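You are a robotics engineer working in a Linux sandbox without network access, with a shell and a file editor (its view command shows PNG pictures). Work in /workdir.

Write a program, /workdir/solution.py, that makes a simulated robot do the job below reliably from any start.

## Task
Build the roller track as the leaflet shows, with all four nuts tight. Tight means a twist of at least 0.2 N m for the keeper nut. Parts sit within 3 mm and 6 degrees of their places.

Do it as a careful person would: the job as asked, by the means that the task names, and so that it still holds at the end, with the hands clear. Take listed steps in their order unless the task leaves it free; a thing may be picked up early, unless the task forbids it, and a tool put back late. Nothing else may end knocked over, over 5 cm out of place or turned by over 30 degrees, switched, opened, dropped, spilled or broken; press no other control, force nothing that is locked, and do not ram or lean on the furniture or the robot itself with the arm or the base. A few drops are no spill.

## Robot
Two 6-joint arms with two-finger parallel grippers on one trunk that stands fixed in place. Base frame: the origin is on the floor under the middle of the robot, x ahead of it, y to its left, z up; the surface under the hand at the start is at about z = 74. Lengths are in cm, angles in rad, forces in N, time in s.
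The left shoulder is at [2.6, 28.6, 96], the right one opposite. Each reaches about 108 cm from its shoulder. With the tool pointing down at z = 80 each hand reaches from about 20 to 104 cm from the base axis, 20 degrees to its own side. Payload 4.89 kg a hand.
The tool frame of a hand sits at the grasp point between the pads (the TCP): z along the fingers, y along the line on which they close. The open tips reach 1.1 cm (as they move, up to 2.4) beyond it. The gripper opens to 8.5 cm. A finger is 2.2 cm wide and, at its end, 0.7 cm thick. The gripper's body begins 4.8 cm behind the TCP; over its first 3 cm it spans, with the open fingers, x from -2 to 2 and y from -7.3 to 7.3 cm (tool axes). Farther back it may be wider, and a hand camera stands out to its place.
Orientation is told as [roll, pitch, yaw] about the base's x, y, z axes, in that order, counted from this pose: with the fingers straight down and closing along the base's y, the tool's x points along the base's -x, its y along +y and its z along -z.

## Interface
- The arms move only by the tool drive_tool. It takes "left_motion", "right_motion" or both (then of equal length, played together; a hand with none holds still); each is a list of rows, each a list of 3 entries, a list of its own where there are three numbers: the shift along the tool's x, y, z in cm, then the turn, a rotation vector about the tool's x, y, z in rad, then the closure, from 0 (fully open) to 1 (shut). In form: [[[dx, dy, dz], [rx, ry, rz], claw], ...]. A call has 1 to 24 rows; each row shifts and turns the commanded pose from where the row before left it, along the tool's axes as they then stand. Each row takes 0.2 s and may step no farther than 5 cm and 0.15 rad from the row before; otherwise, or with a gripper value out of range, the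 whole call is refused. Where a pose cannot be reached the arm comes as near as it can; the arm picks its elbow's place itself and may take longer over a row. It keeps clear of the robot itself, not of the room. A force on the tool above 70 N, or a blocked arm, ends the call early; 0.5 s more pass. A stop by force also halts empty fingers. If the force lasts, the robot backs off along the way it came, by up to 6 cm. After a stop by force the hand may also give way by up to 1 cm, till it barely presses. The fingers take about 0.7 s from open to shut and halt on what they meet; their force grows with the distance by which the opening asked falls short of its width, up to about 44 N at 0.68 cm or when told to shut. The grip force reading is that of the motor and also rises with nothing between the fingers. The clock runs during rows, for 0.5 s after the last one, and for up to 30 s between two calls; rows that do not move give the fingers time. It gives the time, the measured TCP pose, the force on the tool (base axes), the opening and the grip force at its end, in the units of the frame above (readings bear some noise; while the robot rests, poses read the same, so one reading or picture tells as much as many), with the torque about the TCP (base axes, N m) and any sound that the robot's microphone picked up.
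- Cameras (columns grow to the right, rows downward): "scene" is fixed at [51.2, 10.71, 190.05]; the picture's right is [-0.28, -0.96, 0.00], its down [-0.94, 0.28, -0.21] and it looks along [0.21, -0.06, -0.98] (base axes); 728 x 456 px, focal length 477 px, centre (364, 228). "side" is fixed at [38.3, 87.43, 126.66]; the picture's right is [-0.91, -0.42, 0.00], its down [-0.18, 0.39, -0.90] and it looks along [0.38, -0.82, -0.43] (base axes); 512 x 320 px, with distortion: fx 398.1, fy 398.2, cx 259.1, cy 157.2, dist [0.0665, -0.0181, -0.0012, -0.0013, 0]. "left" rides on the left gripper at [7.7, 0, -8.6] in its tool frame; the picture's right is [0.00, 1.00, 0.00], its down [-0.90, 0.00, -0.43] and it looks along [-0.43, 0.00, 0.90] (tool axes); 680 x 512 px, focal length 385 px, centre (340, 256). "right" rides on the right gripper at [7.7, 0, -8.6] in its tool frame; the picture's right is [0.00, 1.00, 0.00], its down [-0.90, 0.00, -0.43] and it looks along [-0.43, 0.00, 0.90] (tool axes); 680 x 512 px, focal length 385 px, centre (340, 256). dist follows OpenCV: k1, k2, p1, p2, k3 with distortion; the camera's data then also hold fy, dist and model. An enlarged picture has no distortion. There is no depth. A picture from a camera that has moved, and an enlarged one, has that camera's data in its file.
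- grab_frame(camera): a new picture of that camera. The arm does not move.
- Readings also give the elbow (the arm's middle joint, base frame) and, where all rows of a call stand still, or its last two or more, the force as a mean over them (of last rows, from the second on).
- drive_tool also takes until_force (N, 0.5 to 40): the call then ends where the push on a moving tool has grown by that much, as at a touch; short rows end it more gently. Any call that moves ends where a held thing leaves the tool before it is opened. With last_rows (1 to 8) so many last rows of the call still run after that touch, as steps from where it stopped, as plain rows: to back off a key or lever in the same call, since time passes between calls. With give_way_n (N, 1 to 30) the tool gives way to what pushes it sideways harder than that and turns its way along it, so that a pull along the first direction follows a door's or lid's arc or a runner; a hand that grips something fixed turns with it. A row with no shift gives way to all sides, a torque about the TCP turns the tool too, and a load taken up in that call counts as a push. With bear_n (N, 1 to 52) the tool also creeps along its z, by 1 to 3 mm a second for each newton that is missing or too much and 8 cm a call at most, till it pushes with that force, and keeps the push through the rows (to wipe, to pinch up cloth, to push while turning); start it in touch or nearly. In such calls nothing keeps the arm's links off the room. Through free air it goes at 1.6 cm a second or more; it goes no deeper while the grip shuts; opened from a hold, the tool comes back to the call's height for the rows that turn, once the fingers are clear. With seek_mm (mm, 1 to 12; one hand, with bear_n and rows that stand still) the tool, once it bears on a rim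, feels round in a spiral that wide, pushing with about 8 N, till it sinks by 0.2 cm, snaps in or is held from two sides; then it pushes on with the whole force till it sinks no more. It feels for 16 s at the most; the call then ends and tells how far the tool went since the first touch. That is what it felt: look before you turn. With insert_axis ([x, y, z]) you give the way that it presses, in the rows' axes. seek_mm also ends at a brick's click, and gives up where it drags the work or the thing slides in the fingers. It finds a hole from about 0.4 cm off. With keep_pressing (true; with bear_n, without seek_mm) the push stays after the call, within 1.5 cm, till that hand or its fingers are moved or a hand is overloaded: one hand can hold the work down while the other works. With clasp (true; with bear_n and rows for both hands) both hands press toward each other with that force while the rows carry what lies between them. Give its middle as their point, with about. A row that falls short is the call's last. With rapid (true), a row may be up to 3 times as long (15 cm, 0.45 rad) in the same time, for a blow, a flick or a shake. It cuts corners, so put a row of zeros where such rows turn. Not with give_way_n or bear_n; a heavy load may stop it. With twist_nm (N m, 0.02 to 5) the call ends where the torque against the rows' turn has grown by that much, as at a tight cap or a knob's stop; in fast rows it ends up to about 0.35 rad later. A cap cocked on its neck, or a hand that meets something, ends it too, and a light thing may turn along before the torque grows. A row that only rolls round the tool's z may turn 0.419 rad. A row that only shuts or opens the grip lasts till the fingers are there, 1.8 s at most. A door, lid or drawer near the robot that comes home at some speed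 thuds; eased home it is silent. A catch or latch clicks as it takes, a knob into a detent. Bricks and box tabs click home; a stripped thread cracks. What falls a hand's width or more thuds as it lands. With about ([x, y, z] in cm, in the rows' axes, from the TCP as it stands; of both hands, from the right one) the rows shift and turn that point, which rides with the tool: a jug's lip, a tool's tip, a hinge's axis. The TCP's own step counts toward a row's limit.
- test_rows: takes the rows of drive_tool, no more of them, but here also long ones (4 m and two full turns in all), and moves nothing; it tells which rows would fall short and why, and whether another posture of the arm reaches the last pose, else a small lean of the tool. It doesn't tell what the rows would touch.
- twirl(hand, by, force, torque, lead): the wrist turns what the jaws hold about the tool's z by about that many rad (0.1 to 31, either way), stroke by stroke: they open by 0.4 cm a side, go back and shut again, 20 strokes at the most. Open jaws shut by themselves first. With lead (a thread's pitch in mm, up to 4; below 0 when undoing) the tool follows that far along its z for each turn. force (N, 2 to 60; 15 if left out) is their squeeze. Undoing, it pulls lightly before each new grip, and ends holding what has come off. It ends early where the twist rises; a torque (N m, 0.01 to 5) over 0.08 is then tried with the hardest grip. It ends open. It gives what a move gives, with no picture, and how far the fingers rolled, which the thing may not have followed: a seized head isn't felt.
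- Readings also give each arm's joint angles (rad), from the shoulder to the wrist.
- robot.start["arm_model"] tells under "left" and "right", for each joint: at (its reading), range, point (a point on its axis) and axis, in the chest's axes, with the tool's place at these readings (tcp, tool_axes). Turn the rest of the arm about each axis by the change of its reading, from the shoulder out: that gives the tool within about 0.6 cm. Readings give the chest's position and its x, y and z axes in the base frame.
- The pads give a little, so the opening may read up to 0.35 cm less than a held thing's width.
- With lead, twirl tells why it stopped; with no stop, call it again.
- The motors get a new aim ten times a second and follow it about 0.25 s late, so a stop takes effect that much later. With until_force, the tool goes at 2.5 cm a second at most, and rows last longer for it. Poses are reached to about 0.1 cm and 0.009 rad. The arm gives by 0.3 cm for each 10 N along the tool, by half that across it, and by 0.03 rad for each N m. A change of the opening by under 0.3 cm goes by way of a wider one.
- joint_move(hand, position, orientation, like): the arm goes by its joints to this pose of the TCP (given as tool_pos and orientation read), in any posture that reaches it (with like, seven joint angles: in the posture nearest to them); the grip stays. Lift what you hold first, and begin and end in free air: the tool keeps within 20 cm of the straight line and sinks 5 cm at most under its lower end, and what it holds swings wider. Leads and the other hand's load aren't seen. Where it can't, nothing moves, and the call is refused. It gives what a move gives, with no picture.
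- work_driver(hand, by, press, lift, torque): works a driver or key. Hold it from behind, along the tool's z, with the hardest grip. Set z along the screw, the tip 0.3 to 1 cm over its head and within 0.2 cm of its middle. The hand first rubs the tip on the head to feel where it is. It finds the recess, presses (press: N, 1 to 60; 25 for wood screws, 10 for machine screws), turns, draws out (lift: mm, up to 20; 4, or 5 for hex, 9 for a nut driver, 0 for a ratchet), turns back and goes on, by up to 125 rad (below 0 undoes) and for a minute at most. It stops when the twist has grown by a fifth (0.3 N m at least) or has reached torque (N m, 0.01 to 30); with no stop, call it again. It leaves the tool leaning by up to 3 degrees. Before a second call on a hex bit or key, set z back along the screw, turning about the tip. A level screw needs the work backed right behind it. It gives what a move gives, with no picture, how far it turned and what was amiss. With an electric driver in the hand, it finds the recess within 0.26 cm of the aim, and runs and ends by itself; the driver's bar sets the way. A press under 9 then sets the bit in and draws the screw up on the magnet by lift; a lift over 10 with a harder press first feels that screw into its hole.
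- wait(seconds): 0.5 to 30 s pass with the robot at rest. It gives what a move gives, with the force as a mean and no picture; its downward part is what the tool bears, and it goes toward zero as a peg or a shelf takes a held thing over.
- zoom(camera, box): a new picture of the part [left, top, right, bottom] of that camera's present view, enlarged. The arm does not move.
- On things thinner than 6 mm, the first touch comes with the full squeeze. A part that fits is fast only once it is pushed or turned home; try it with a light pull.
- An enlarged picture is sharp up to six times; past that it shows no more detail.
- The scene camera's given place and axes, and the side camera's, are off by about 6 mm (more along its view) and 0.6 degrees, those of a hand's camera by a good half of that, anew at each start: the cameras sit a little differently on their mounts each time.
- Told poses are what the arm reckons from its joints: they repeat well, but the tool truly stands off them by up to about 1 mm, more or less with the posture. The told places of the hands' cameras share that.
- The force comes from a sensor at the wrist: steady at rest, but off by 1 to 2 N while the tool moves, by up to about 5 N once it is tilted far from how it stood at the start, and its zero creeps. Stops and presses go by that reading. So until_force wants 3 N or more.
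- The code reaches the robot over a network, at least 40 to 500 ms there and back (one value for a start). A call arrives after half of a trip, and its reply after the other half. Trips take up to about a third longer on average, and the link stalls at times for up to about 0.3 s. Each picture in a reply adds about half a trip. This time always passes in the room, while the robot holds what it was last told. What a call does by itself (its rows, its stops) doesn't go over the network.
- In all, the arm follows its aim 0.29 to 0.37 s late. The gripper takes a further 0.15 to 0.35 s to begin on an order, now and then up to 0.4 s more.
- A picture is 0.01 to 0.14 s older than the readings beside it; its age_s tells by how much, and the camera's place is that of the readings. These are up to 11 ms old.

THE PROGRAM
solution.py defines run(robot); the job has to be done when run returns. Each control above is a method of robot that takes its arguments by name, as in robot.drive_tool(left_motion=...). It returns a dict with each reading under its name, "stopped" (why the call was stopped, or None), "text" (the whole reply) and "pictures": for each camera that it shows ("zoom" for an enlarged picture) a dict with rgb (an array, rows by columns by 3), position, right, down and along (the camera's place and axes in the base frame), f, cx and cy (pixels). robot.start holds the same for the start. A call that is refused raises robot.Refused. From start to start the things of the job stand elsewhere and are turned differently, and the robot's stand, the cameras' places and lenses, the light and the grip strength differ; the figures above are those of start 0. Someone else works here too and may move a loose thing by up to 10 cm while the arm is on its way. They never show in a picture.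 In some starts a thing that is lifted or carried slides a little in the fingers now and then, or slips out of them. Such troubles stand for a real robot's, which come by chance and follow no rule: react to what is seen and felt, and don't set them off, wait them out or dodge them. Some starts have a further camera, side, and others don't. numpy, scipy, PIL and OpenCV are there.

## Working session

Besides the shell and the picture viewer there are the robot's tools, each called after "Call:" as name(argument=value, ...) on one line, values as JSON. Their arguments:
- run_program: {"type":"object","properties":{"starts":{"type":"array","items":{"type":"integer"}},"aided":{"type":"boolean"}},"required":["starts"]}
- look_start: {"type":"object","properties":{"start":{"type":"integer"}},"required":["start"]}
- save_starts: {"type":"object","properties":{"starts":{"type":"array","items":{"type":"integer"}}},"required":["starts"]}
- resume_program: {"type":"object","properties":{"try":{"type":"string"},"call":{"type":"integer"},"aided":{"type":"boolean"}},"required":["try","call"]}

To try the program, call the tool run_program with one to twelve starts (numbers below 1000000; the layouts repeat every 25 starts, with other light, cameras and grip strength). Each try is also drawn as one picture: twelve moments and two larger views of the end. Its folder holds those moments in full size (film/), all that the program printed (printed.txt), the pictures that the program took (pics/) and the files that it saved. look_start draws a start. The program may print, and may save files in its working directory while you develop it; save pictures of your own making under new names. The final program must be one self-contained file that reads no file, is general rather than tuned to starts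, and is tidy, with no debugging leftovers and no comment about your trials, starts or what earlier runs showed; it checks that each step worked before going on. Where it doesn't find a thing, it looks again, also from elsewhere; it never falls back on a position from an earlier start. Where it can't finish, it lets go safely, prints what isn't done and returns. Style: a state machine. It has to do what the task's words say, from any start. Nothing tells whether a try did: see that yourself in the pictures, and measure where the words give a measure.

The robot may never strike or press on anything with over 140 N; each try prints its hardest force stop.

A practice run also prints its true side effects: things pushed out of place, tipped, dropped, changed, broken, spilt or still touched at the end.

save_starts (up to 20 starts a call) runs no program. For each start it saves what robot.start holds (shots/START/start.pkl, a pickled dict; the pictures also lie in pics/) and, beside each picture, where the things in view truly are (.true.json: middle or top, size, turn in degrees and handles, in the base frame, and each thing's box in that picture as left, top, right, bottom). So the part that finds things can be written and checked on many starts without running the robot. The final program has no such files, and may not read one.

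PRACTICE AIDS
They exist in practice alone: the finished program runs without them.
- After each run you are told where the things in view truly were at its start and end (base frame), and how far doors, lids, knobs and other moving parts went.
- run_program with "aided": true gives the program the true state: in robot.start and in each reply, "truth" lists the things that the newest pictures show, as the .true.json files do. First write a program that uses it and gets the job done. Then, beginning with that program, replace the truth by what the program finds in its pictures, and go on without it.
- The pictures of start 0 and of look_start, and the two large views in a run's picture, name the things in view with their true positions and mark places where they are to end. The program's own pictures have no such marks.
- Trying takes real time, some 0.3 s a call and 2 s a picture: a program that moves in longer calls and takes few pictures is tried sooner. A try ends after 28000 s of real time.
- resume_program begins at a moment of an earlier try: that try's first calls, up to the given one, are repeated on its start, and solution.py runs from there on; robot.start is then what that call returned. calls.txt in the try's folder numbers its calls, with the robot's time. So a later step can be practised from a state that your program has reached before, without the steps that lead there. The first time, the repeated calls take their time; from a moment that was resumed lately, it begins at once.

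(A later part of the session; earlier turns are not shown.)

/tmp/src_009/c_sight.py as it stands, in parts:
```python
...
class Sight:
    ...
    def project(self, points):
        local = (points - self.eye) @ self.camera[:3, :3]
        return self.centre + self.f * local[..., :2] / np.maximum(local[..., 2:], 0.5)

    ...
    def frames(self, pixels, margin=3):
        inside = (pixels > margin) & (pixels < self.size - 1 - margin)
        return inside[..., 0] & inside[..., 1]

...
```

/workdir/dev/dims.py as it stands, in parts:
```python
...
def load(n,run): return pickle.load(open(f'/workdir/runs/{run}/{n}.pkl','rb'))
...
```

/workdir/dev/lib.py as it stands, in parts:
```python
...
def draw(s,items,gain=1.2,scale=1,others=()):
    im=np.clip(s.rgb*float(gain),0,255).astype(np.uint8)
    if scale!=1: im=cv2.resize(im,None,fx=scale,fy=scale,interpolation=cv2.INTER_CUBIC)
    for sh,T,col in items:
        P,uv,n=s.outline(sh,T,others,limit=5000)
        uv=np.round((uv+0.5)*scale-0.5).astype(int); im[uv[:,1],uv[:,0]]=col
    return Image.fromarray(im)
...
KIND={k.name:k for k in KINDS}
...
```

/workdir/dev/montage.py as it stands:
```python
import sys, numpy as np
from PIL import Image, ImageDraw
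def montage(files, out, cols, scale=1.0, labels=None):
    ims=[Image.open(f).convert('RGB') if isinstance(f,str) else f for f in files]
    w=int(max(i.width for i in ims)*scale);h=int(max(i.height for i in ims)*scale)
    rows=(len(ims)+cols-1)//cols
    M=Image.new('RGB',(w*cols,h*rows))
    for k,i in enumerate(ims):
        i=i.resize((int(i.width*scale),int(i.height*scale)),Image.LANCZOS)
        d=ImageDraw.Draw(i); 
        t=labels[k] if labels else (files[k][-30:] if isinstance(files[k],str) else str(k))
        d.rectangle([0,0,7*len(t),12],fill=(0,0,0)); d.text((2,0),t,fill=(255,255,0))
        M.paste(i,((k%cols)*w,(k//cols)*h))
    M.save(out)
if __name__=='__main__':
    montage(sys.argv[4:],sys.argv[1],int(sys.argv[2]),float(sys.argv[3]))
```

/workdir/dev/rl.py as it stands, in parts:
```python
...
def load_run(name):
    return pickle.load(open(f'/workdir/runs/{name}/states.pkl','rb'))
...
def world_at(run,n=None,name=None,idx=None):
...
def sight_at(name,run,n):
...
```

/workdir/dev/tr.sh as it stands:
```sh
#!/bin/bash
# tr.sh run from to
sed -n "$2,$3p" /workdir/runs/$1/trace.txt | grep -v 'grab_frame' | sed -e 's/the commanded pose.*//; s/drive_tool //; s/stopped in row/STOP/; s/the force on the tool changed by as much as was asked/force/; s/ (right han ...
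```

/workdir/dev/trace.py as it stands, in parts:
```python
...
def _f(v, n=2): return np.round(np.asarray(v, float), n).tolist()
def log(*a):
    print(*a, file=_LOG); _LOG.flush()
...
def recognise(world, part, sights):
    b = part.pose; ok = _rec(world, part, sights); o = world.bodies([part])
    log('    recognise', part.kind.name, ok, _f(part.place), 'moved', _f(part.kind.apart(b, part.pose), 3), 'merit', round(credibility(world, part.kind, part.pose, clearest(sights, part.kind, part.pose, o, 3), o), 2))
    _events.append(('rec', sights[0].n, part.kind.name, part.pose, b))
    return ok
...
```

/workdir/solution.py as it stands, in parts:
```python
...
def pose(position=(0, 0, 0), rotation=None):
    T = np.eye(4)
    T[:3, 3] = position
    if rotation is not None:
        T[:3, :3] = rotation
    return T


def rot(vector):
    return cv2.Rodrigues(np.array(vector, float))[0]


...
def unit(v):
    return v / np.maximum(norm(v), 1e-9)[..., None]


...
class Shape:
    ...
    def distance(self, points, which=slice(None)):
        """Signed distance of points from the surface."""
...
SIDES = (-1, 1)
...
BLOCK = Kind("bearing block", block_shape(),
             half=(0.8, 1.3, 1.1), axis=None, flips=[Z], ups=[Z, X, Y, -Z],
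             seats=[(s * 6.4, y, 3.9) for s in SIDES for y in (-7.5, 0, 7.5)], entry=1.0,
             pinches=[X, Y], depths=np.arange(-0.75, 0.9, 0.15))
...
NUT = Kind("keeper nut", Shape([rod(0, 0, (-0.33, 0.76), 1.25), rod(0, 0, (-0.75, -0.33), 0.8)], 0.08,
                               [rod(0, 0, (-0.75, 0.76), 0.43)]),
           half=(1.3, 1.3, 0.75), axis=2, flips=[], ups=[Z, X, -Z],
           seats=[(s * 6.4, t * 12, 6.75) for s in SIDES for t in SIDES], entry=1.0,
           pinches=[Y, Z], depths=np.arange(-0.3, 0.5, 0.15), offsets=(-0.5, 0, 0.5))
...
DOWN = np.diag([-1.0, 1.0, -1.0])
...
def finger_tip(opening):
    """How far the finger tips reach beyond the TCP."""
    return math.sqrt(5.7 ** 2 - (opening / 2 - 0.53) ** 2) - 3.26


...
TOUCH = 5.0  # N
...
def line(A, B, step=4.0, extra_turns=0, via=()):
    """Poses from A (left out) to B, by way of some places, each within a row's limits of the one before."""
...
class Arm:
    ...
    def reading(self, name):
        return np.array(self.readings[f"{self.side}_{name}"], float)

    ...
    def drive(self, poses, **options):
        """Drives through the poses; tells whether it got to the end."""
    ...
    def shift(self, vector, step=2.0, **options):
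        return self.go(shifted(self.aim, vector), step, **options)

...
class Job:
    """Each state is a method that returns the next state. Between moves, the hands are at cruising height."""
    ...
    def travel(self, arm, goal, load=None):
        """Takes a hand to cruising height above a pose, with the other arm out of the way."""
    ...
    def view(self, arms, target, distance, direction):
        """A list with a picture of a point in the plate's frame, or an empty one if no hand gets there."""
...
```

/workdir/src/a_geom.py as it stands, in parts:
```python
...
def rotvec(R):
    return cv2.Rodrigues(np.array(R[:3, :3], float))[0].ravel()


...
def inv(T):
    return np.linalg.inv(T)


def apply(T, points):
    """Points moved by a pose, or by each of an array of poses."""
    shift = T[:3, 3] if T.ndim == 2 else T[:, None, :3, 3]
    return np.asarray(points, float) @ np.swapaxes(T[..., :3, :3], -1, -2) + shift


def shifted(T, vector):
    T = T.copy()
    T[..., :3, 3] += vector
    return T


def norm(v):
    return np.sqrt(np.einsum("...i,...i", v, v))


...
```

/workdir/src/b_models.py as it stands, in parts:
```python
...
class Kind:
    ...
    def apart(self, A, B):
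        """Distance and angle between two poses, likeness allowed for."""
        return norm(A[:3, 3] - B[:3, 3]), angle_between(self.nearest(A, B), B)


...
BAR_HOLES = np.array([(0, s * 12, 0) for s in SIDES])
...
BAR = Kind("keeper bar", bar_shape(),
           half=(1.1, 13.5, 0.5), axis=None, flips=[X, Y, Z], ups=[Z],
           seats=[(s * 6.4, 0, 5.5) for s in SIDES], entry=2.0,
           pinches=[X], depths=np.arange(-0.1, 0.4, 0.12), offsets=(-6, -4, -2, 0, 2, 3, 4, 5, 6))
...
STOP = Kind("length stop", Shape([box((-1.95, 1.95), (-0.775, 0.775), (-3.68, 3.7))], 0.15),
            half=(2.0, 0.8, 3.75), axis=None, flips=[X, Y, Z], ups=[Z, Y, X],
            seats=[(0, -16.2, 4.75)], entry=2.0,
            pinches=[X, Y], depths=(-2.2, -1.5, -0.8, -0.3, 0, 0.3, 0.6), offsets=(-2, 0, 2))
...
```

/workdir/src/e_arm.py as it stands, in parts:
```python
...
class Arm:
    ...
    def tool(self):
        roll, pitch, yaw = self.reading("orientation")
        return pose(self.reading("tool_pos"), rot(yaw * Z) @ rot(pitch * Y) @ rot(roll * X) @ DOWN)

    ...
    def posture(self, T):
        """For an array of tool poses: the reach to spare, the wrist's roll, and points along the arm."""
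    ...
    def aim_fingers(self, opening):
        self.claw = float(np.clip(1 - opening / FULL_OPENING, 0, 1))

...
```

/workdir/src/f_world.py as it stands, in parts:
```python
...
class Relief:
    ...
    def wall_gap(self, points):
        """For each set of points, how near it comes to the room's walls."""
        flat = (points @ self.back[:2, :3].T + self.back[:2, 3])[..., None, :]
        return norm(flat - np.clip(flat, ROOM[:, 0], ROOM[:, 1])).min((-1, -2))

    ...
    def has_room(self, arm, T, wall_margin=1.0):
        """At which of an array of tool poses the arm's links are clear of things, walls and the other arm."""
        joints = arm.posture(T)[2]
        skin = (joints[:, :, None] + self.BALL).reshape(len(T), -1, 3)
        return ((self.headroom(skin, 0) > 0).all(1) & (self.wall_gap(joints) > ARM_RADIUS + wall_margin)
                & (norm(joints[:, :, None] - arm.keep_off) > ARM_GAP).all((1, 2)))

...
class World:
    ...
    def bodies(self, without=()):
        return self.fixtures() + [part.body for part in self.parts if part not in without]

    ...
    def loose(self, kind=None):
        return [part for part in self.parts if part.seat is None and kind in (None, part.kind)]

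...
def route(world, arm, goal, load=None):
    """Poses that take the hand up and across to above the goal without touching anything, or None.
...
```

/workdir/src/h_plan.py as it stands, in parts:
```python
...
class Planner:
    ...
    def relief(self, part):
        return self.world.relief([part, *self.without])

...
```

```bash
cd /workdir/dev && cat lib.py | head -40 && cat > w1.py <<'E'
from rl import *
run=load_run('011_start61'); w,arms,d=world_at(run,n=277,name='approach')
side,kn,T,width,pick,*_=d['move']; a=[a for a in arms if a.side==side][0]
a.readings.update(run['replies'][275][2]); a.aim=a.tool; a.aim_fingers(5.7)
g=shifted(pick,3*Z); rel=w.relief()
print(route(w,a,g) is None, a.aim.round(2), pick.round(2))
for dz in (0,3,5,7,8,9,10,11,12):
    P=shifted(pick,dz*Z)[None]; j=a.posture(P)
    print(dz, j[0], j[1], rel.has_room(a,P,0.4), norm(j[2][0][:,None]-a.keep_off).min().round(2))
print(a.posture(a.aim[None])[:2], norm(a.posture(a.aim[None])[2][0][:,None]-a.keep_off).min())
E
OPENBLAS_NUM_THREADS=1 timeout 100 python w1.py
```

```text
import sys,pickle,glob,time,json,os
for f in sorted(glob.glob('/workdir/src/*.py')): exec(compile(open(f).read(),f,'exec'))
from PIL import Image
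from montage import montage
np.set_printoptions(precision=3,suppress=True,linewidth=200)
def draw(s,items,gain=1.2,scale=1,others=()):
    im=np.clip(s.rgb*float(gain),0,255).astype(np.uint8)
    if scale!=1: im=cv2.resize(im,None,fx=scale,fy=scale,interpolation=cv2.INTER_CUBIC)
    for sh,T,col in items:
        P,uv,n=s.outline(sh,T,others,limit=5000)
        uv=np.round((uv+0.5)*scale-0.5).astype(int); im[uv[:,1],uv[:,0]]=col
    return Image.fromarray(im)
def shot(s): return pickle.load(open(f'/workdir/shots/{s}/start.pkl','rb'))
def told(p): return pose(p['position'],np.array([p['right'],p['down'],p['along']]).T)
class FakeArm:
    def __init__(s,side): s.side=side; s.mount=MOUNT; s.tool=None
def load_survey(n):
    st,plate,leaf,log,truth=pickle.load(open(f'/workdir/runs/006_start{n}/survey.pkl','rb'))
    arms={s:FakeArm(s) for s in ('left','right')}
    sights=[]
    for side,tool,op,pic,tr,target in log:
        a=arms[side]; a.tool=tool
        sights.append(Sight(pic,tool@a.mount,[(hand_shape(round(op,1)),tool)],a))
        sights[-1].told=told(pic)
    return st,plate,leaf,arms,sights,truth
SURV=[1,2,3,4,5,6,7,9,10,11,12,13]
KIND={k.name:k for k in KINDS}
def load_cal(n):
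    st,plate,leaf,arms,sights,truth=load_survey(n)
    P,m,cams=pickle.load(open('/workdir/dev/calib.pkl','rb'))[n]
    for s,c in zip(sights,cams): s.camera=c
    for k in arms:
        arms[k].mount=m[k]; arms[k].tint=np.median([table_tint(s) for s in sights if s.arm is arms[k]],0)
    w=World(); w.plate=P; w.leaflet=leaf
    return st,w,sights,truth
def true_pose(t):
    k=KIND[t['name']]; yaw=math.radians(t['yaw'])
    yaw+=np.pi/2
    return k,pose(t['centre'],rot(yaw*Z))
def silhouette(s,shape,T):
True [[  0.     1.     0.    67.02]
 [  1.    -0.     0.   -20.94]
 [  0.     0.    -1.    85.94]
 [  0.     0.     0.     1.  ]] [[  0.     1.     0.    66.47]
 [  1.    -0.     0.   -20.88]
 [  0.    -0.    -1.    77.64]
 [  0.     0.     0.     1.  ]]
0 [5.021] [0.923] [ True] 23.44
3 [4.733] [0.923] [ True] 22.58
5 [4.477] [0.923] [ True] 22.21
7 [4.17] [0.923] [ True] 22.01
8 [3.997] [0.923] [False] 21.98
9 [3.812] [0.923] [False] 22.0
10 [3.614] [0.923] [ True] 22.06
11 [3.405] [0.923] [ True] 22.17
12 [3.183] [0.923] [ True] 22.32
(array([3.485]), array([0.925])) 22.25588469095849
```

```bash
cd /workdir && for s in 61 77 89; do echo == $s; n=$(grep -n "fingers' way" runs/011_start$s/trace.txt | head -1 | cut -d: -f1); dev/tr.sh 011_start$s $((n-7)) $((n+16)) 150; done
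```

```text
== 61
[66] approach bearing block [64.1, -11.9, 75.1] -> 5 left cost 3.6 w 1.6 room 3 tilt 8/8 hold [0.0, 0.34, 2.56]
  #67 r r11 c0.62 t=161.1 pos [41.73, -28.97, 109.98] F [-0.2, -0.1, -0.2] op 3.2  
  #68 l r22 c0.59 t=166.3 pos [64.62, -11.58, 85.07] F [0.1, 0.1, 0.3] op 3.53  
    recognise bearing block True [64.08, -11.96, 75.08] moved [0.047, 0.009] merit 0.9
[69] grip
  #70 l r6 c0.59 UF t=170.2 pos [64.64, -11.64, 77.66] F [0.8, 0.0, 0.3] op 3.53  
* 170 bearing block: something is in the fingers' way
  #71 l r3 c0.59 t=171.5 pos [64.64, -11.67, 80.25] F [0.4, -0.8, -0.2] op 3.53  
  #72 l r6 c0.59 t=173.4 pos [64.65, -11.66, 86.25] F [-0.3, -0.2, 0.0] op 3.53  
[72] search
  #73 l r19 c0.0 t=178.0 pos [63.58, -9.37, 93.76] F [-0.3, 0.3, -0.5] op 8.51  
  #75 l r23 c0.0 t=183.6 pos [63.37, -14.51, 93.76] F [-0.3, -0.4, 0.4] op 8.51  
    recognise keeper bar True [65.99, 4.62, 74.47] moved [0.027, 0.001] merit 0.82
    recognise bearing block True [68.91, -32.4, 75.08] moved [0.031, 0.016] merit 0.88
    recognise keeper nut True [75.65, -28.37, 74.77] moved [0.044, 0.0] merit 0.97
    recognise bearing block True [67.61, -16.85, 75.31] moved [0.029, 0.01] merit 0.81
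    recognise bearing block True [64.11, -11.96, 75.09] moved [0.027, 0.003] merit 0.81
[76] choose
[76] approach bearing block [64.1, -12.0, 75.1] -> 5 left cost 3.9 w 1.6 room 3 tilt 8/8 hold [-0.0, -0.34, 2.56]
  #77 l r6 c0.59 t=187.9 pos [63.89, -12.21, 85.09] F [0.0, 0.0, -0.1] op 3.46  
== 77
[348] approach guide roller [61.7, -4.3, 76.0] -> 1 left cost 1.8 w 2.8 room 3 tilt 0/0 hold [0.0, -0.0, 1.67]
  #349 r r13 c0.56 t=1285.4 pos [42.76, -32.23, 110.0] F [1.2, 1.0, 0.7] op 3.72  
  #350 l r20 c0.45 t=1290.2 pos [61.48, -4.3, 85.6] F [1.2, 0.2, 1.0] op 4.72  
    recognise guide roller True [61.71, -4.38, 75.98] moved [0.082, 0.0] merit 0.98
[351] grip
  #352 l r6 c0.45 UF t=1294.4 pos [61.56, -4.35, 77.38] F [1.1, 0.1, 0.7] op 4.72  
* 1294 guide roller: something is in the fingers' way
  #353 l r3 c0.45 t=1295.7 pos [61.61, -4.31, 79.85] F [1.3, 0.3, 0.3] op 4.72  
  #354 l r6 c0.45 t=1297.6 pos [61.61, -4.34, 85.78] F [0.6, -0.5, 1.4] op 4.72  
[354] search
  #355 l r8 c0.0 t=1300.0 pos [61.09, -2.71, 93.73] F [1.0, -0.3, 1.3] op 8.52  
  #357 l r23 c0.0 t=1305.5 pos [61.28, -6.09, 93.69] F [0.9, 0.8, 0.7] op 8.52  
    recognise guide roller True [61.7, -4.38, 75.99] moved [0.016, 0.0] merit 0.95
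[358] choose
[358] approach guide roller [61.7, -4.4, 76.0] -> 1 left cost 1.9 w 2.8 room 3 tilt 0/0 hold [0.0, -0.0, 1.67]
  #359 l r16 c0.45 t=1310.3 pos [61.71, -4.36, 84.69] F [0.9, 0.2, 1.1] op 4.72  
    recognise guide roller True [61.72, -4.36, 75.98] moved [0.03, 0.0] merit 0.96
[360] grip
  #361 l r6 c0.45 UF t=1314.1 pos [61.67, -4.34, 77.54] F [0.2, -0.1, 1.1] op 4.72  
    home_in [0.053, -0.02, 0.111] -> [0.053, -0.02, 0.111] [-0.0008, 0.0028, -0.0032]
== 89
[329] approach keeper nut [98.7, -30.5, 74.6] -> 1 right cost 3.6 w 2.6 room 3 tilt 5/5 hold [-0.17, 0.0, 1.93]
  #330 l r24 c0.56 t=855.5 pos [35.19, 66.57, 109.86] F [0.0, -0.5, 1.3] op 3.72  
  #331 r r17 c0.47 t=859.7 pos [98.45, -30.11, 84.93] F [0.8, -0.1, -0.7] op 4.49  
    recognise keeper nut True [98.64, -30.51, 74.68] moved [0.095, 0.0] merit 0.91
[332] grip
  #333 r r6 c0.47 UF t=864.0 pos [98.46, -30.2, 76.73] F [0.8, 0.1, -0.2] op 4.49  
* 864 keeper nut: something is in the fingers' way
  #334 r r3 c0.47 t=865.4 pos [98.42, -30.18, 79.16] F [0.8, -0.1, -0.6] op 4.49  
  #335 r r6 c0.47 t=867.3 pos [98.4, -30.21, 86.05] F [0.4, 0.0, -0.3] op 4.49  
[335] search
  #336 r r8 c0.0 t=869.8 pos [94.89, -26.14, 93.31] F [0.3, -0.5, -0.6] op 8.48  
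  #338 r r17 c0.0 t=874.2 pos [95.51, -35.13, 93.25] F [0.5, 0.6, 0.2] op 8.48  
    recognise keeper nut True [98.72, -30.52, 74.66] moved [0.083, 0.0] merit 0.96
    recognise keeper nut True [101.61, -39.57, 74.66] moved [0.021, 0.0] merit 0.95
    recognise keeper nut True [106.88, -31.87, 74.66] moved [0.069, 0.0] merit 0.95
[339] choose
[339] approach keeper nut [98.7, -30.5, 74.7] -> 1 right cost 3.8 w 2.6 room 3 tilt 5/5 hold [-0.17, -0.0, 1.93]
  #340 r r10 c0.47 t=878.5 pos [98.53, -30.46, 84.88] F [0.2, -0.3, -0.4] op 4.49  
    recognise keeper nut True [98.72, -30.48, 74.68] moved [0.044, 0.0] merit 0.92
[341] grip
```

```bash
cd /workdir && n=$(grep -n "fingers' way" runs/011_start79/trace.txt | head -1 | cut -d: -f1); grep -A7 "approach bearing block.*tilt 3[0-9]" runs/011_start79/trace.txt | grep -v grab_frame | cut -c1-260 | head -40
```

```text
[139] approach bearing block [37.3, -66.5, 74.8] -> None right cost 8.8 w 2.6 room 3 tilt 38/52 hold [1.89, 0.0, 1.45]
  #140 drive_tool r rows 18 claw 0.47 {} t=313.0 pos [38.62, -65.98, 86.15] F [2.2, -1.6, 0.2] M [0.2, 0.23, -0.21] op 4.52  
    recognise bearing block True [37.26, -66.41, 74.75] moved [0.058, 0.004] merit 0.89
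[141] grip
  #142 drive_tool r rows 6 claw 0.47 {'until_force': 5.0} t=318.1 pos [38.57, -65.89, 77.64] F [1.9, -1.7, 0.0] M [0.18, 0.23, -0.21] op 4.52 stopped in row 6 (right hand): the force on the tool changed by as much as was asked; the commanded pose now lies on t
* 318 bearing block: something is in the fingers' way
  #143 drive_tool r rows 3 claw 0.47 {} t=319.6 pos [38.56, -65.89, 80.15] F [2.0, -1.8, 0.0] M [0.22, 0.24, -0.22] op 4.52  
--
[148] approach bearing block [37.3, -66.5, 74.8] -> None right cost 9.2 w 2.6 room 3 tilt 38/52 hold [1.89, 0.0, 1.45]
  #149 drive_tool r rows 24 claw 0.47 {} t=337.1 pos [38.17, -66.16, 86.37] F [2.1, -1.2, 0.7] M [0.15, 0.21, -0.13] op 4.52  
  #150 drive_tool r rows 5 claw 0.47 {} t=338.9 pos [38.62, -65.91, 85.3] F [2.2, -0.8, 0.8] M [0.13, 0.19, -0.13] op 4.52  
    recognise bearing block True [37.21, -66.4, 74.75] moved [0.072, 0.001] merit 0.92
[151] grip
  #152 drive_tool r rows 6 claw 0.47 {'until_force': 5.0} t=343.8 pos [38.52, -65.9, 77.58] F [2.0, -0.9, 0.7] M [0.11, 0.15, -0.14] op 4.52 stopped in row 6 (right hand): the force on the tool changed by as much as was asked; the commanded pose now lies on th
* 344 bearing block: something is in the fingers' way
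--
[158] approach bearing block [37.2, -66.4, 74.8] -> None right cost 9.3 w 2.6 room 3 tilt 38/52 hold [1.89, -0.0, 1.45]
  #159 drive_tool r rows 24 claw 0.47 {} t=363.2 pos [38.14, -66.2, 86.46] F [1.6, -0.7, 0.6] M [0.09, 0.13, -0.07] op 4.52  
  #160 drive_tool r rows 5 claw 0.47 {} t=365.1 pos [38.58, -65.92, 85.31] F [2.1, -1.2, 0.4] M [0.16, 0.2, -0.15] op 4.52  
    recognise bearing block True [37.24, -66.39, 74.75] moved [0.061, 0.003] merit 0.89
[161] grip
  #162 drive_tool r rows 6 claw 0.47 {'until_force': 5.0} t=369.8 pos [38.55, -65.85, 77.65] F [1.3, -1.2, 1.8] M [0.19, 0.11, -0.16] op 4.52 stopped in row 6 (right hand): the force on the tool changed by as much as was asked; the commanded pose now lies on t
* 370 bearing block: something is in the fingers' way
--
[168] approach bearing block [37.2, -66.4, 74.7] -> None right cost 9.6 w 2.6 room 3 tilt 30/60 hold [2.2, 0.0, 1.27]
  #169 drive_tool r rows 24 claw 0.47 {} t=389.2 pos [38.12, -66.1, 86.14] F [1.5, -1.3, 0.5] M [0.18, 0.14, -0.11] op 4.52  
  #170 drive_tool r rows 4 claw 0.47 {} t=391.0 pos [38.5, -65.99, 85.26] F [1.7, -1.1, 0.4] M [0.13, 0.18, -0.14] op 4.52  
    recognise bearing block True [37.26, -66.4, 74.75] moved [0.046, 0.015] merit 0.91
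[171] grip
  #172 drive_tool r rows 6 claw 0.47 {'until_force': 5.0} t=395.7 pos [38.4, -65.94, 76.94] F [1.5, -1.2, 0.6] M [0.15, 0.17, -0.1] op 4.52  
    home_in [0.038, 0.005, 0.011] -> [0.038, 0.005, 0.011] [0.003, -0.0004, 0.0015]
```

View /workdir/dev/m1.png

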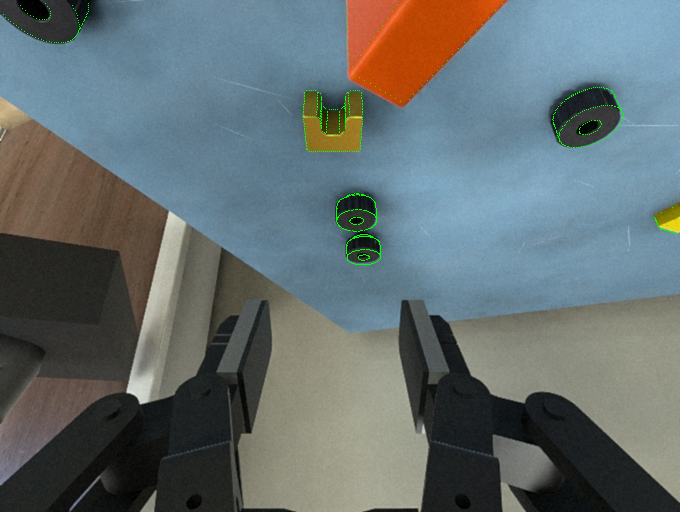

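```bash
cd /workdir/dev && cat > w2.py <<'E'
from rl import *
name='011_start79'; run=load_run(name)
for n in (141,151,161,171):
    w,arms,d=world_at(run,n=n,name='grip'); a=arms[0]
    a.readings.update(run['replies'][n][2]); tool=a.tool
    st=[p for p in w.parts if p.kind is STOP][0]
    c=apply(inv(tool)@st.pose,STOP.shape.corners); print(n,(run['replies'][n][2]['stopped'] or '')[-120:]); print(c[c[:,2]<-3].round(2))
    print('elbow',run['replies'][n][2]['right_elbow'], 'wall',w.relief().wall_gap(a.posture(tool[None])[2]), apply(inv(w.plate),a.posture(tool[None])[2][0]).round(0)[:3])
E
OPENBLAS_NUM_THREADS=1 timeout 100 python w2.py
```

```text
141 on the tool changed by as much as was asked; the commanded pose now lies on the row's line, as far along as the tool got
[[ 2.06  1.74 -6.32]
 [ 2.72  0.43 -6.82]
 [ 4.67  3.83 -8.33]
 [ 5.33  2.52 -8.83]]
elbow [21.19, -52.72, 134.21] wall [29.861] [[ -5. -16.  23.]
 [-15. -17.  27.]
 [-13. -30.  27.]]
151 on the tool changed by as much as was asked; the commanded pose now lies on the row's line, as far along as the tool got
[[ 1.99  1.86 -6.32]
 [ 2.61  0.52 -6.8 ]
 [ 4.67  3.83 -8.35]
 [ 5.29  2.49 -8.83]]
elbow [21.19, -52.7, 134.2] wall [29.816] [[ -6. -16.  23.]
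 [-15. -17.  26.]
 [-13. -30.  26.]]
161 on the tool changed by as much as was asked; the commanded pose now lies on the row's line, as far along as the tool got
[[ 2.    1.87 -6.26]
 [ 2.63  0.54 -6.75]
 [ 4.66  3.87 -8.28]
 [ 5.29  2.54 -8.77]]
elbow [21.2, -52.69, 134.2] wall [29.823] [[ -6. -16.  23.]
 [-15. -17.  27.]
 [-13. -30.  27.]]
171 
[[ 2.59  1.8  -6.66]
 [ 3.26  0.46 -7.05]
 [ 5.52  3.75 -8.35]
 [ 6.19  2.4  -8.74]]
elbow [19.7, -52.69, 134.8] wall [28.33] [[ -6. -18.  24.]
 [-16. -19.  27.]
 [-15. -33.  27.]]
```

```bash
cd /workdir/dev && cat > w3.py <<'E'
from rl import *
name='011_start75'; run=load_run(name)
w,arms,d=world_at(run,name='finish')
print('leaflet',(inv(w.plate)@w.leaflet).round(2))
for p in w.loose(): print(p.kind.name,(inv(w.plate)@p.pose)[:3,3].round(1), rotvec(inv(w.plate)@p.pose).round(2))
ns=[l[0] for l in run['looks']]
bar=w.loose(BAR)[0]
ims=[]
for n in ns[-40:]:
    s=sight_at(name,run,n)
    if s.frames(s.project(apply(bar.pose,BAR_HOLES))).all(): ims.append(draw(s,[(sh,B,(0,255,0)) for sh,B in w.bodies()[2:]],gain=1.2))
print(len(ims)); montage(ims[:2],2).save('m1.png') if len(ims)>1 else ims[0].save('m1.png')
E
OPENBLAS_NUM_THREADS=1 timeout 100 python w3.py; cat montage.py; ls ../runs/011_start75 ../runs/011_start75/film
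```

```text
leaflet [[ 1.   -0.01  0.   21.89]
 [ 0.01  1.   -0.    0.18]
 [-0.    0.    1.    0.  ]
 [ 0.    0.    0.    1.  ]]
keeper bar [17.7  0.5  0.5] [0.   0.   2.92]
length stop [ -9.4 -29.2   3.7] [-0.   -0.    1.67]
guide roller [-22.5  13.6   2. ] [ 0. -0.  0.]
guide roller [-14.4  26.1   2. ] [-0.  0. -0.]
keeper nut [ -8.6 -35.5   0.8] [ 0. -0. -0.]
keeper nut [ -4.8 -28.6   0.7] [0. 0. 0.]
keeper nut [ -0.6 -23.2   0.7] [ 0. -0. -0.]
keeper nut [-20.7 -44.8   0.7] [0. 0. 0.]
7
import sys, numpy as np
from PIL import Image, ImageDraw
def montage(files, out, cols, scale=1.0, labels=None):
    ims=[Image.open(f).convert('RGB') if isinstance(f,str) else f for f in files]
    w=int(max(i.width for i in ims)*scale);h=int(max(i.height for i in ims)*scale)
    rows=(len(ims)+cols-1)//cols
    M=Image.new('RGB',(w*cols,h*rows))
    for k,i in enumerate(ims):
        i=i.resize((int(i.width*scale),int(i.height*scale)),Image.LANCZOS)
        d=ImageDraw.Draw(i); 
        t=labels[k] if labels else (files[k][-30:] if isinstance(files[k],str) else str(k))
        d.rectangle([0,0,7*len(t),12],fill=(0,0,0)); d.text((2,0),t,fill=(255,255,0))
        M.paste(i,((k%cols)*w,(k//cols)*h))
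    M.save(out)
if __name__=='__main__':
    montage(sys.argv[4:],sys.argv[1],int(sys.argv[2]),float(sys.argv[3]))
../runs/011_start75:
calls.txt
film
film.png
pics
printed.txt
solution.py
states.pkl
trace.txt

../runs/011_start75/film:
00_0s.png
01_30s.png
02_64s.png
03_122s.png
04_154s.png
05_201s.png
06_252s.png
07_313s.png
08_394s.png
09_494s.png
10_612s.png
11_728s.pngTraceback (most recent call last):
  File "/workdir/dev/w3.py", line 12, in <module>
    print(len(ims)); montage(ims[:2],2).save('m1.png') if len(ims)>1 else ims[0].save('m1.png')
                     ~~~~~~~^^^^^^^^^^^
TypeError: montage() missing 1 required positional argument: 'cols'
```

```bash
cd /workdir/dev && sed -i 's/^print(len(ims)).*/montage([ims[-1],"..\/runs\/011_start75\/film\/11_728s.png"],"m1.png",2,0.8)/' w3.py && OPENBLAS_NUM_THREADS=1 timeout 100 python w3.py >/dev/null
```

```text
(no output)
```

View /workdir/dev/m1.png

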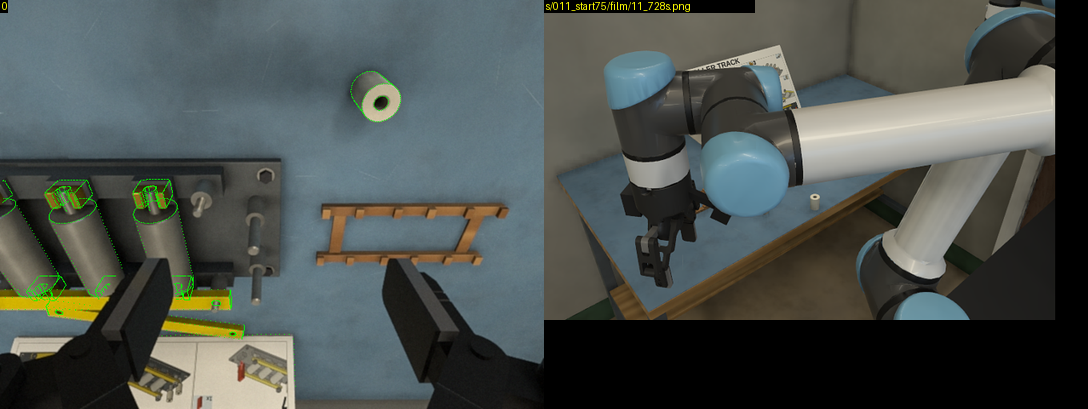

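```bash
cd /workdir/dev && cat > w4.py <<'E'
from rl import *
for f in sorted(glob.glob('/workdir/runs/0[01][0189]_*/states.pkl')):
    run=pickle.load(open(f,'rb')); st=run['states']
    appr={}
    for e in run['events']:
        if e[0]=='rec':
            dlt=e[3][:3,3]-e[4][:3,3]
            if norm(dlt)>2.5 and any(n<=e[1]<=n+6 and nm=='approach' for n,nm,_ in st):
                P=st[-1][2]['plate']
                print(f.split('/')[-2],e[1],e[2],apply(inv(P),e[4][:3,3]).round(0),apply(inv(P),e[3][:3,3]).round(0),round(norm(dlt),1),round(KIND[e[2]].apart(e[3],e[4])[1],2))
E
OPENBLAS_NUM_THREADS=1 timeout 300 python w4.py | head -50
```

```text
010_start51 285 keeper bar [-7.  0.  6.] [-6. -2.  6.] 2.5 0.0
010_start51 891 keeper bar [-6. -0.  6.] [-6. -3.  6.] 2.5 0.0
010_start52 274 keeper bar [-6.  0.  6.] [-6.  2.  7.] 2.7 0.05
010_start52 283 keeper bar [-6.  0.  6.] [-6. -2.  5.] 2.5 0.0
010_start52 338 keeper bar [ 6. -0.  5.] [6. 2. 4.] 2.5 0.0
010_start52 418 keeper bar [-19.   5.   0.] [-12.   5.   3.] 7.4 0.24
010_start52 556 keeper bar [-6. -0.  6.] [-6.  2.  7.] 2.6 0.03
010_start52 559 keeper bar [-6.  2.  7.] [-6. -0.  6.] 2.6 0.01
010_start52 609 keeper bar [ 6. -7.  6.] [-12.   2.   1.] 20.5 0.37
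010_start52 612 keeper bar [-12.   2.   1.] [-9.  2.  4.] 4.0 0.18
010_start54 355 keeper bar [0. 2. 8.] [3. 9. 7.] 7.3 0.14
010_start54 357 keeper bar [3. 9. 7.] [-6. -7.  8.] 18.9 0.13
010_start54 359 keeper bar [-6. -7.  8.] [-1.  2.  8.] 11.2 0.15
010_start54 425 keeper bar [6. 0. 6.] [ 6. -2.  6.] 2.5 0.0
010_start54 503 keeper bar [6. 0. 6.] [6. 5. 7.] 5.4 0.12
010_start54 536 keeper bar [6. 0. 6.] [ 6. -2.  6.] 2.5 0.0
010_start54 551 keeper bar [6. 0. 6.] [ 6. -2.  6.] 2.5 0.0
010_start54 596 keeper bar [6. 0. 6.] [ 6. -2.  6.] 2.5 0.0
010_start54 634 keeper bar [6. 0. 6.] [ 6. -2.  6.] 2.5 0.0
010_start55 261 keeper bar [-6.  0.  6.] [-6. -2.  6.] 2.5 0.0
010_start55 276 keeper bar [-6.  0.  6.] [-6. -2.  6.] 2.5 0.0
010_start55 306 keeper bar [-6.  0.  6.] [-6. -2.  6.] 2.5 0.0
010_start55 327 keeper bar [-6.  0.  6.] [-6. -2.  6.] 2.5 0.0
010_start56 564 keeper bar [-10.   1.   4.] [-12.   2.   0.] 3.5 0.34
010_start56 705 keeper bar [  2. -21.   1.] [  1. -19.   4.] 3.1 0.16
010_start64 310 keeper bar [-6. -0.  6.] [-6. -3.  6.] 2.5 0.0
010_start64 687 keeper bar [  7. -10.   5.] [ 7. -7.  7.] 3.9 0.05
010_start64 690 keeper bar [ 7. -7.  7.] [-5.  3.  5.] 15.9 1.51
010_start64 1035 keeper bar [ 7. -0.  5.] [7. 2. 5.] 2.5 0.0
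010_start67 409 keeper bar [ 6. -8.  7.] [ 6. -5.  7.] 3.1 0.15
010_start67 489 keeper bar [7. 0. 4.] [ 6. -5.  6.] 6.1 0.18
010_start69 279 keeper bar [-6.  0.  6.] [-6. -2.  6.] 2.5 0.0
010_start69 294 keeper bar [-6.  0.  6.] [-6. -2.  6.] 2.5 0.0
010_start69 343 keeper bar [-6.  0.  6.] [-6. -2.  6.] 2.5 0.0
010_start69 358 keeper bar [-6.  0.  6.] [-6. -2.  6.] 2.5 0.0
010_start69 373 keeper bar [-6.  0.  6.] [-6. -2.  6.] 2.5 0.08
010_start69 394 keeper bar [-6.  0.  6.] [-6. -2.  6.] 2.5 0.0
010_start69 409 keeper bar [-6.  0.  6.] [-6. -2.  6.] 2.5 0.0
010_start69 439 keeper bar [-6.  0.  6.] [-6. -2.  6.] 2.5 0.0
010_start69 469 keeper bar [-6.  0.  6.] [-6. -2.  6.] 2.5 0.0
010_start69 484 keeper bar [-6.  0.  6.] [-6.  6.  6.] 5.8 0.13
010_start69 487 keeper bar [-6.  6.  6.] [-6.  0.  6.] 5.7 0.1
```

```bash
cd /workdir/dev && (OPENBLAS_NUM_THREADS=1 timeout 550 python drop.py 3 24 > /tmp/d3.txt 2>&1 &  OPENBLAS_NUM_THREADS=1 timeout 550 python drop.py 0 40 > /tmp/d0.txt 2>&1; wait; grep -h "NO PLAN\|NOROUTE\|failed" /tmp/d0.txt /tmp/d3.txt | cut -c1-170)
```

```text
14 [2.  8.8 1.8] up [1. 0. 0.] x [ 0. -0.  1.] bar>Noner c2.9 t0/0 r2 | NO PLAN bearing block [2] [array([2., 9., 2.])] | 1s 2s
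15 [9.4 2.5 1.1] up [0. 0. 1.] x [ 1.  -0.2  0. ] NO PLAN bearing block [5] [array([9., 2., 1.])] | 1s 1s
18 [ 1.5 15.7  2.1] up [-0.  0. -1.] x [-0.7 -0.7 -0. ] rol>Noner c1.3 t0/0 r3 | nut>Noner c3.1 t8/8 r3 | NO PLAN bearing block [3] [array([ 2., 16.,  2.])] | 2s 3s
35 [-13.8  20.6   1.3] up [-0.  1.  0.] x [ 0.6  0.8 -0. ] bar>Noner c4.1 t8/7 r2 | blo>Nonel c9.6 t37/53 r3 NOROUTE3 | 1s 2s
bearing block failed 4 of 40
2 [ 3.1 -3.5  1.8] up [-0.  0. -1.] x [-0.4 -0.9 -0. ] NO PLAN keeper nut [1] [array([ 3., -3.,  2.])] | 1s 1s
8 [ -9.2 -13.9   1.3] up [1. 0. 0.] x [0. 0. 1.] NO PLAN keeper nut [0] [array([ -9., -14.,   1.])] | 1s 1s
14 [9.  9.  1.3] up [ 1. -0.  0.] x [-0.  0.  1.] NO PLAN keeper nut [2] [array([9., 9., 1.])] | 1s 1s
17 [ 1.1 23.4  0.8] up [-0.  0. -1.] x [-1.  -0.1 -0. ] NO PLAN keeper nut [0] [array([ 1., 23.,  1.])] | 1s 1s
20 [  1.9 -12.9   1.8] up [-0.  0. -1.] x [ 0.3 -0.9 -0. ] NO PLAN keeper nut [1] [array([  2., -13.,   2.])] | 1s 1s
keeper nut failed 5 of 24
```

```bash
cd /workdir/dev && sed -i "s#0\[01\]\[0189\]_\*#0[01][0189]_*#; s#if norm(dlt)>2.5 and#if norm(dlt)>2.5 and not ('010' in f and 'bar' in e[2]) and#" w4.py && OPENBLAS_NUM_THREADS=1 timeout 300 python w4.py | head -40
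```

```text
(no output)
```

```bash
cd /workdir/runs; for d in 009_* 010_* 011_*; do awk -v d=$d '/ approach /{a=$0; getline; n=0} /recognise/{ if (a!="") { match($0,/moved \[[0-9.]+/); m=substr($0,RSTART+7,RLENGTH-7)+0; if (m>2.6 && !(d ~ /^010/ && $0 ~ /bar/)) print d, substr(a,1,60), $0; a=""} } / grip$/{a=""}' $d/trace.txt; done | cut -c1-200 | head -30
```

```text
(no output)
```

```bash
cd /workdir/runs; grep -n "recognise" 011_start75/trace.txt | awk '{ match($0,/moved \[[0-9.]+/); m=substr($0,RSTART+7,RLENGTH-7)+0; if (m>1) print}' | head; grep -c . 011_start75/trace.txt; grep "approach keeper bar" 011_start75/trace.txt; cat 011_start75/printed.txt; for d in 009_* 011_*; do grep "recognise" $d/trace.txt | awk -v d=$d '{ match($0,/moved \[[0-9.]+/); m=substr($0,RSTART+7,RLENGTH-7)+0; if (m>2.6) print d,$0}'; done | head -30
```

```text
76:    recognise keeper bar True [102.61, 0.44, 74.43] moved [9.935, 0.082] merit 0.68
583
[35] approach keeper bar [97.4, -8.1, 74.4] -> None right cost 7.3 w 2.2 room 2 tilt 22/22 hold [-0.0, 6.96, 2.32]
[204] approach keeper bar [66.7, -7.4, 74.4] -> 1 right cost 5.9 w 2.2 room 3 tilt 15/15 hold [0.0, 4.59, 2.19]
[220] approach keeper bar [70.0, 0.0, 74.4] -> 1 right cost 6.2 w 2.2 room 3 tilt 15/15 hold [0.0, 4.59, 2.19]
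Not done: 1 of the keeper bars not in place.
Not done: 4 of the keeper nuts not in place.
Not done: 2 of the guide rollers not in place.
Not done: 1 of the length stops not in place.
117 keeper bar: the fingers missed it; 470 keeper bar: to be taken afresh
clock 728.1 calls 332 placed 10
009_start27     recognise bearing block True [72.42, -33.28, 75.01] moved [5.312, 0.085] merit 0.76
009_start29     recognise bearing block True [30.74, -56.69, 74.98] moved [9.455, 0.287] merit 0.81
009_start37     recognise bearing block True [96.76, -23.08, 75.04] moved [8.344, 0.171] merit 0.86
009_start43     recognise bearing block True [107.77, -46.46, 75.06] moved [8.228, 0.007] merit 0.89
011_start75     recognise keeper bar True [102.61, 0.44, 74.43] moved [9.935, 0.082] merit 0.68
011_start77     recognise bearing block True [65.99, -52.85, 75.08] moved [8.287, 0.086] merit 0.69
011_start92     recognise bearing block True [77.5, -67.45, 74.97] moved [6.617, 0.002] merit 0.78
011_start94     recognise track roller True [96.72, 8.84, 75.84] moved [9.06, 0.588] merit 0.74
```

```bash
cd /workdir && cat > dev/x1.py <<'E'

def _experiment(self):
    w=self.world
    arm=self.arms[0]
    def near(kind): return sorted(w.loose(kind),key=lambda p:norm((p.place-arm.base)[:2]))
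    tests=[(near(BLOCK)[0],0,0,8),(near(NUT)[0],0,0,8),(near(BAR)[0],0,0,12),(near(BAR)[0],0.6,0,20),(near(BAR)[0],0.6,10,10),(near(NUT)[1],0.5,0,5),(near(BLOCK)[1],0.5,0,5)]
    for part,tilt,off,F in tests:
        out=unit((part.place-arm.base)*(1,1,0)); yaw=math.atan2(out[1],out[0])
        R=rot(yaw*Z)@rot(-tilt*Y)@DOWN
        top=apply(part.pose,(0,off,part.kind.half[2]))
        tip=np.array([(s*1.1,0,finger_tip(0)) for s in SIDES])@R.T; tip=tip[tip[:,2].argmin()] if tilt else tip.mean(0)
        T=pose(top-tip,R); rel=w.relief([part])
        ds=[rot(a*Z)[0]*3 for a in np.arange(8)*np.pi/4]
        if part.kind is BAR: ds=[s*3*part.pose[:3,0] for s in SIDES]
        d=min(ds,key=lambda d:-min(sh.distance(apply(inv(B),apply(shifted(part.pose,d),part.kind.skin[:100]))).min() for sh,B in w.bodies([part])))
        arm.aim_fingers(0)
        if not self.travel(arm,shifted(T,3*Z)): log('no way'); continue
        arm.drive([*line(arm.aim,shifted(T,Z)),*line(shifted(T,Z),shifted(T,-0.5*Z),0.5)],until_force=TOUCH)
        b=part.pose; z0=arm.tool[2,3]-T[2,3]
        arm.shift(d,0.5,bear_n=F)
        Fr=arm.reading('ft_force'); got=arm.tool[:3,3]-T[:3,3]
        arm.shift(3*Z); arm.aim_fingers(6); self.travel(arm,arm.aim)
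        ok=recognise(w,part,self.view([arm],apply(inv(w.plate),part.place),25,(0,0,-1)))
        print(part.kind.name,tilt,off,F,'z0',_f(z0),'d',_f(d,1),'tool',_f(got,1),'moved',_f(part.place-b[:3,3],1),_f(part.kind.apart(b,part.pose)[1]),'F',Fr,ok)
    return None
Job.choose=_experiment
E
cat src/*.py dev/trace.py dev/x1.py > solution.py
```

```text
(no output)
```

Call:
run_program(starts=[2,4])

```text
start 2: the program ran to its end; ended at 197 s after 85 calls; force stops 0; side effects: none; picture: runs/012_start2/film.png
truly, at the start (base frame, cm): bearing block middle [69.4, -45.3, 75.1], turned 145.0 degrees; bearing block middle [88.2, -37.3, 75.1], turned 82.0 degrees; bearing block middle [87.0, -27.5, 75.1], turned 73.0 degrees; bearing block middle [79.2, -47.7, 75.1], turned 75.0 degrees; bearing block middle [107.5, -26.3, 75.1], turned 35.0 degrees; bearing block middle [69.8, -28.6, 75.1], turned -84.0 degrees; track roller middle [69.8, 26.1, 75.9], turned -74.0 degrees; track roller middle [86.5, 32.9, 76.7], turned -90.0 degrees; track roller middle [87.5, 44.8, 76.1], turned 94.0 degrees; keeper bar middle [66.8, 3.5, 74.5], turned -88.0 degrees; guide roller middle [61.7, -4.4, 76.0], turned 89.0 degrees; keeper bar middle [73.9, 6.7, 74.5], turned 90.0 degrees; guide roller middle [95.2, 23.2, 76.0], turned 121.0 degrees; length stop middle [100.5, -8.6, 77.7], turned 7.0 degrees; keeper nut middle [99.8, -34.4, 74.8], turned 118.0 degrees; keeper nut middle [100.9, -23.4, 74.8], turned 9.0 degrees
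truly, at the end (base frame, cm): bearing block middle [67.4, -47.3, 75.1], turned 145.0 degrees; bearing block middle [88.2, -37.3, 75.1], turned 82.0 degrees; bearing block middle [87.0, -27.5, 75.1], turned 73.0 degrees; bearing block middle [79.2, -47.7, 75.1], turned 75.0 degrees; bearing block middle [107.5, -26.3, 75.1], turned 35.0 degrees; bearing block middle [70.9, -28.6, 75.1], turned -85.0 degrees; track roller middle [69.8, 26.1, 75.9], turned -74.0 degrees; track roller middle [86.5, 32.9, 76.7], turned -90.0 degrees; track roller middle [87.5, 44.8, 76.1], turned 94.0 degrees; keeper bar middle [66.4, 4.3, 74.5], turned -81.0 degrees; guide roller middle [61.7, -4.4, 76.0], turned 89.0 degrees; keeper bar middle [73.9, 6.7, 74.5], turned 90.0 degrees; guide roller middle [95.2, 23.2, 76.0], turned 121.0 degrees; length stop middle [100.5, -8.6, 77.7], turned 7.0 degrees; keeper nut middle [99.8, -34.4, 74.8], turned 118.0 degrees; keeper nut middle [100.9, -23.4, 74.8], turned 9.0 degrees
bearing block 0 0 8 z0 -0.08 d [-2.1, -2.1, 0.0] tool [-2.0, -2.1, -0.1] moved [-2.0, -2.0, -0.0] 0.0 F [1.2 2.4 7.7] True
keeper nut 0 0 8 z0 -0.05 d [-2.1, -2.1, 0.0] tool [-2.0, -2.1, -0.0] moved [-2.0, -2.2, -0.0] 0.0 F [1.9 1.4 6. ] True
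keeper bar 0 0 12 z0 -0.04 d [3.0, 0.1, 0.0] tool [2.9, 0.2, -0.1] moved [2.7, 0.2, 0.0] 0.02 F [-5.  -0.5 11. ] True
keeper bar 0.6 0 20 z0 -0.05 d [-3.0, -0.2, -0.0] tool [-1.5, 0.3, -0.1] moved [-2.0, 0.3, -0.0] 0.03 F [10.8 -0.9 27.8] True
keeper bar 0.6 10 10 z0 -0.07 d [-3.0, -0.2, 0.0] tool [-2.1, 0.2, -0.1] moved [-1.2, 0.3, -0.0] 0.08 F [ 3.7 -0.2 16.5] True
keeper nut 0.5 0 5 z0 -0.03 d [-2.1, -2.1, 0.0] tool [-1.7, -1.9, -0.0] moved [-1.7, -1.8, 0.0] 0.0 F [ 1.8  2.9 13. ] True
bearing block 0.5 0 5 z0 -0.35 d [3.0, 0.0, 0.0] tool [2.9, -0.0, -0.3] moved [1.0, -0.1, 0.0] 0.01 F [-0.5  0.7 -0.2] True

clock 196.3 calls 85 placed 0

start 4: the program ran to its end; ended at 101 s after 41 calls; force stops 0; side effects: none; picture: runs/012_start4/film.png
truly, at the start (base frame, cm): bearing block middle [38.1, -62.6, 75.1], turned 23.0 degrees; bearing block middle [52.6, -83.6, 75.1], turned 28.0 degrees; bearing block middle [46.7, -79.1, 75.1], turned 26.0 degrees; bearing block middle [31.6, -82.4, 75.1], turned -15.0 degrees; bearing block middle [41.1, -67.9, 75.1], turned -34.0 degrees; bearing block middle [33.7, -74.6, 75.1], turned -92.0 degrees; track roller middle [93.9, -42.9, 75.9], turned 50.0 degrees; track roller middle [102.0, -33.5, 75.9], turned -68.0 degrees; track roller middle [84.5, -16.8, 75.9], turned -87.0 degrees; keeper bar middle [50.9, -43.4, 74.5], turned -132.0 degrees; guide roller middle [66.1, -29.4, 76.0], turned 99.0 degrees; keeper bar middle [57.5, -45.4, 74.5], turned -137.0 degrees; guide roller middle [70.8, -24.0, 76.0], turned -147.0 degrees; length stop middle [46.2, -65.1, 77.7], turned -100.0 degrees; keeper nut middle [38.8, -55.2, 74.8], turned -180.0 degrees; keeper nut middle [30.8, -70.4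, 74.8], turned -154.0 degrees
truly, at the end (base frame, cm): bearing block middle [35.3, -62.6, 75.1], turned 24.0 degrees; bearing block middle [52.6, -83.6, 75.1], turned 28.0 degrees; bearing block middle [46.7, -79.1, 75.1], turned 26.0 degrees; bearing block middle [31.6, -82.4, 75.1], turned -15.0 degrees; bearing block middle [41.1, -67.9, 75.1], turned -34.0 degrees; bearing block middle [33.7, -74.6, 75.1], turned -92.0 degrees; track roller middle [93.9, -42.9, 75.9], turned 50.0 degrees; track roller middle [102.0, -33.5, 75.9], turned -68.0 degrees; track roller middle [84.5, -16.8, 75.9], turned -87.0 degrees; keeper bar middle [50.9, -43.4, 74.5], turned -132.0 degrees; guide roller middle [66.1, -29.4, 76.0], turned 99.0 degrees; keeper bar middle [57.5, -45.4, 74.5], turned -137.0 degrees; guide roller middle [70.8, -24.0, 76.0], turned -147.0 degrees; length stop middle [46.2, -65.1, 77.7], turned -100.0 degrees; keeper nut middle [38.8, -55.2, 74.8], turned -180.0 degrees; keeper nut middle [30.8, -70.4, 74.8], turned -154.0 degrees
Traceback (most recent call last):
  File "solution.py", line 2073, in run
    state = state()
  File "solution.py", line 2102, in _experiment
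    ok=recognise(w,part,self.view([arm],apply(inv(w.plate),part.place),25,(0,0,-1)))
  File "solution.py", line 2019, in recognise
    _events.append(('rec', sights[0].n, part.kind.name, part.pose, b))
                           ~~~~~~^^^
IndexError: list index out of range


clock 100.9 calls 41 placed 0
```

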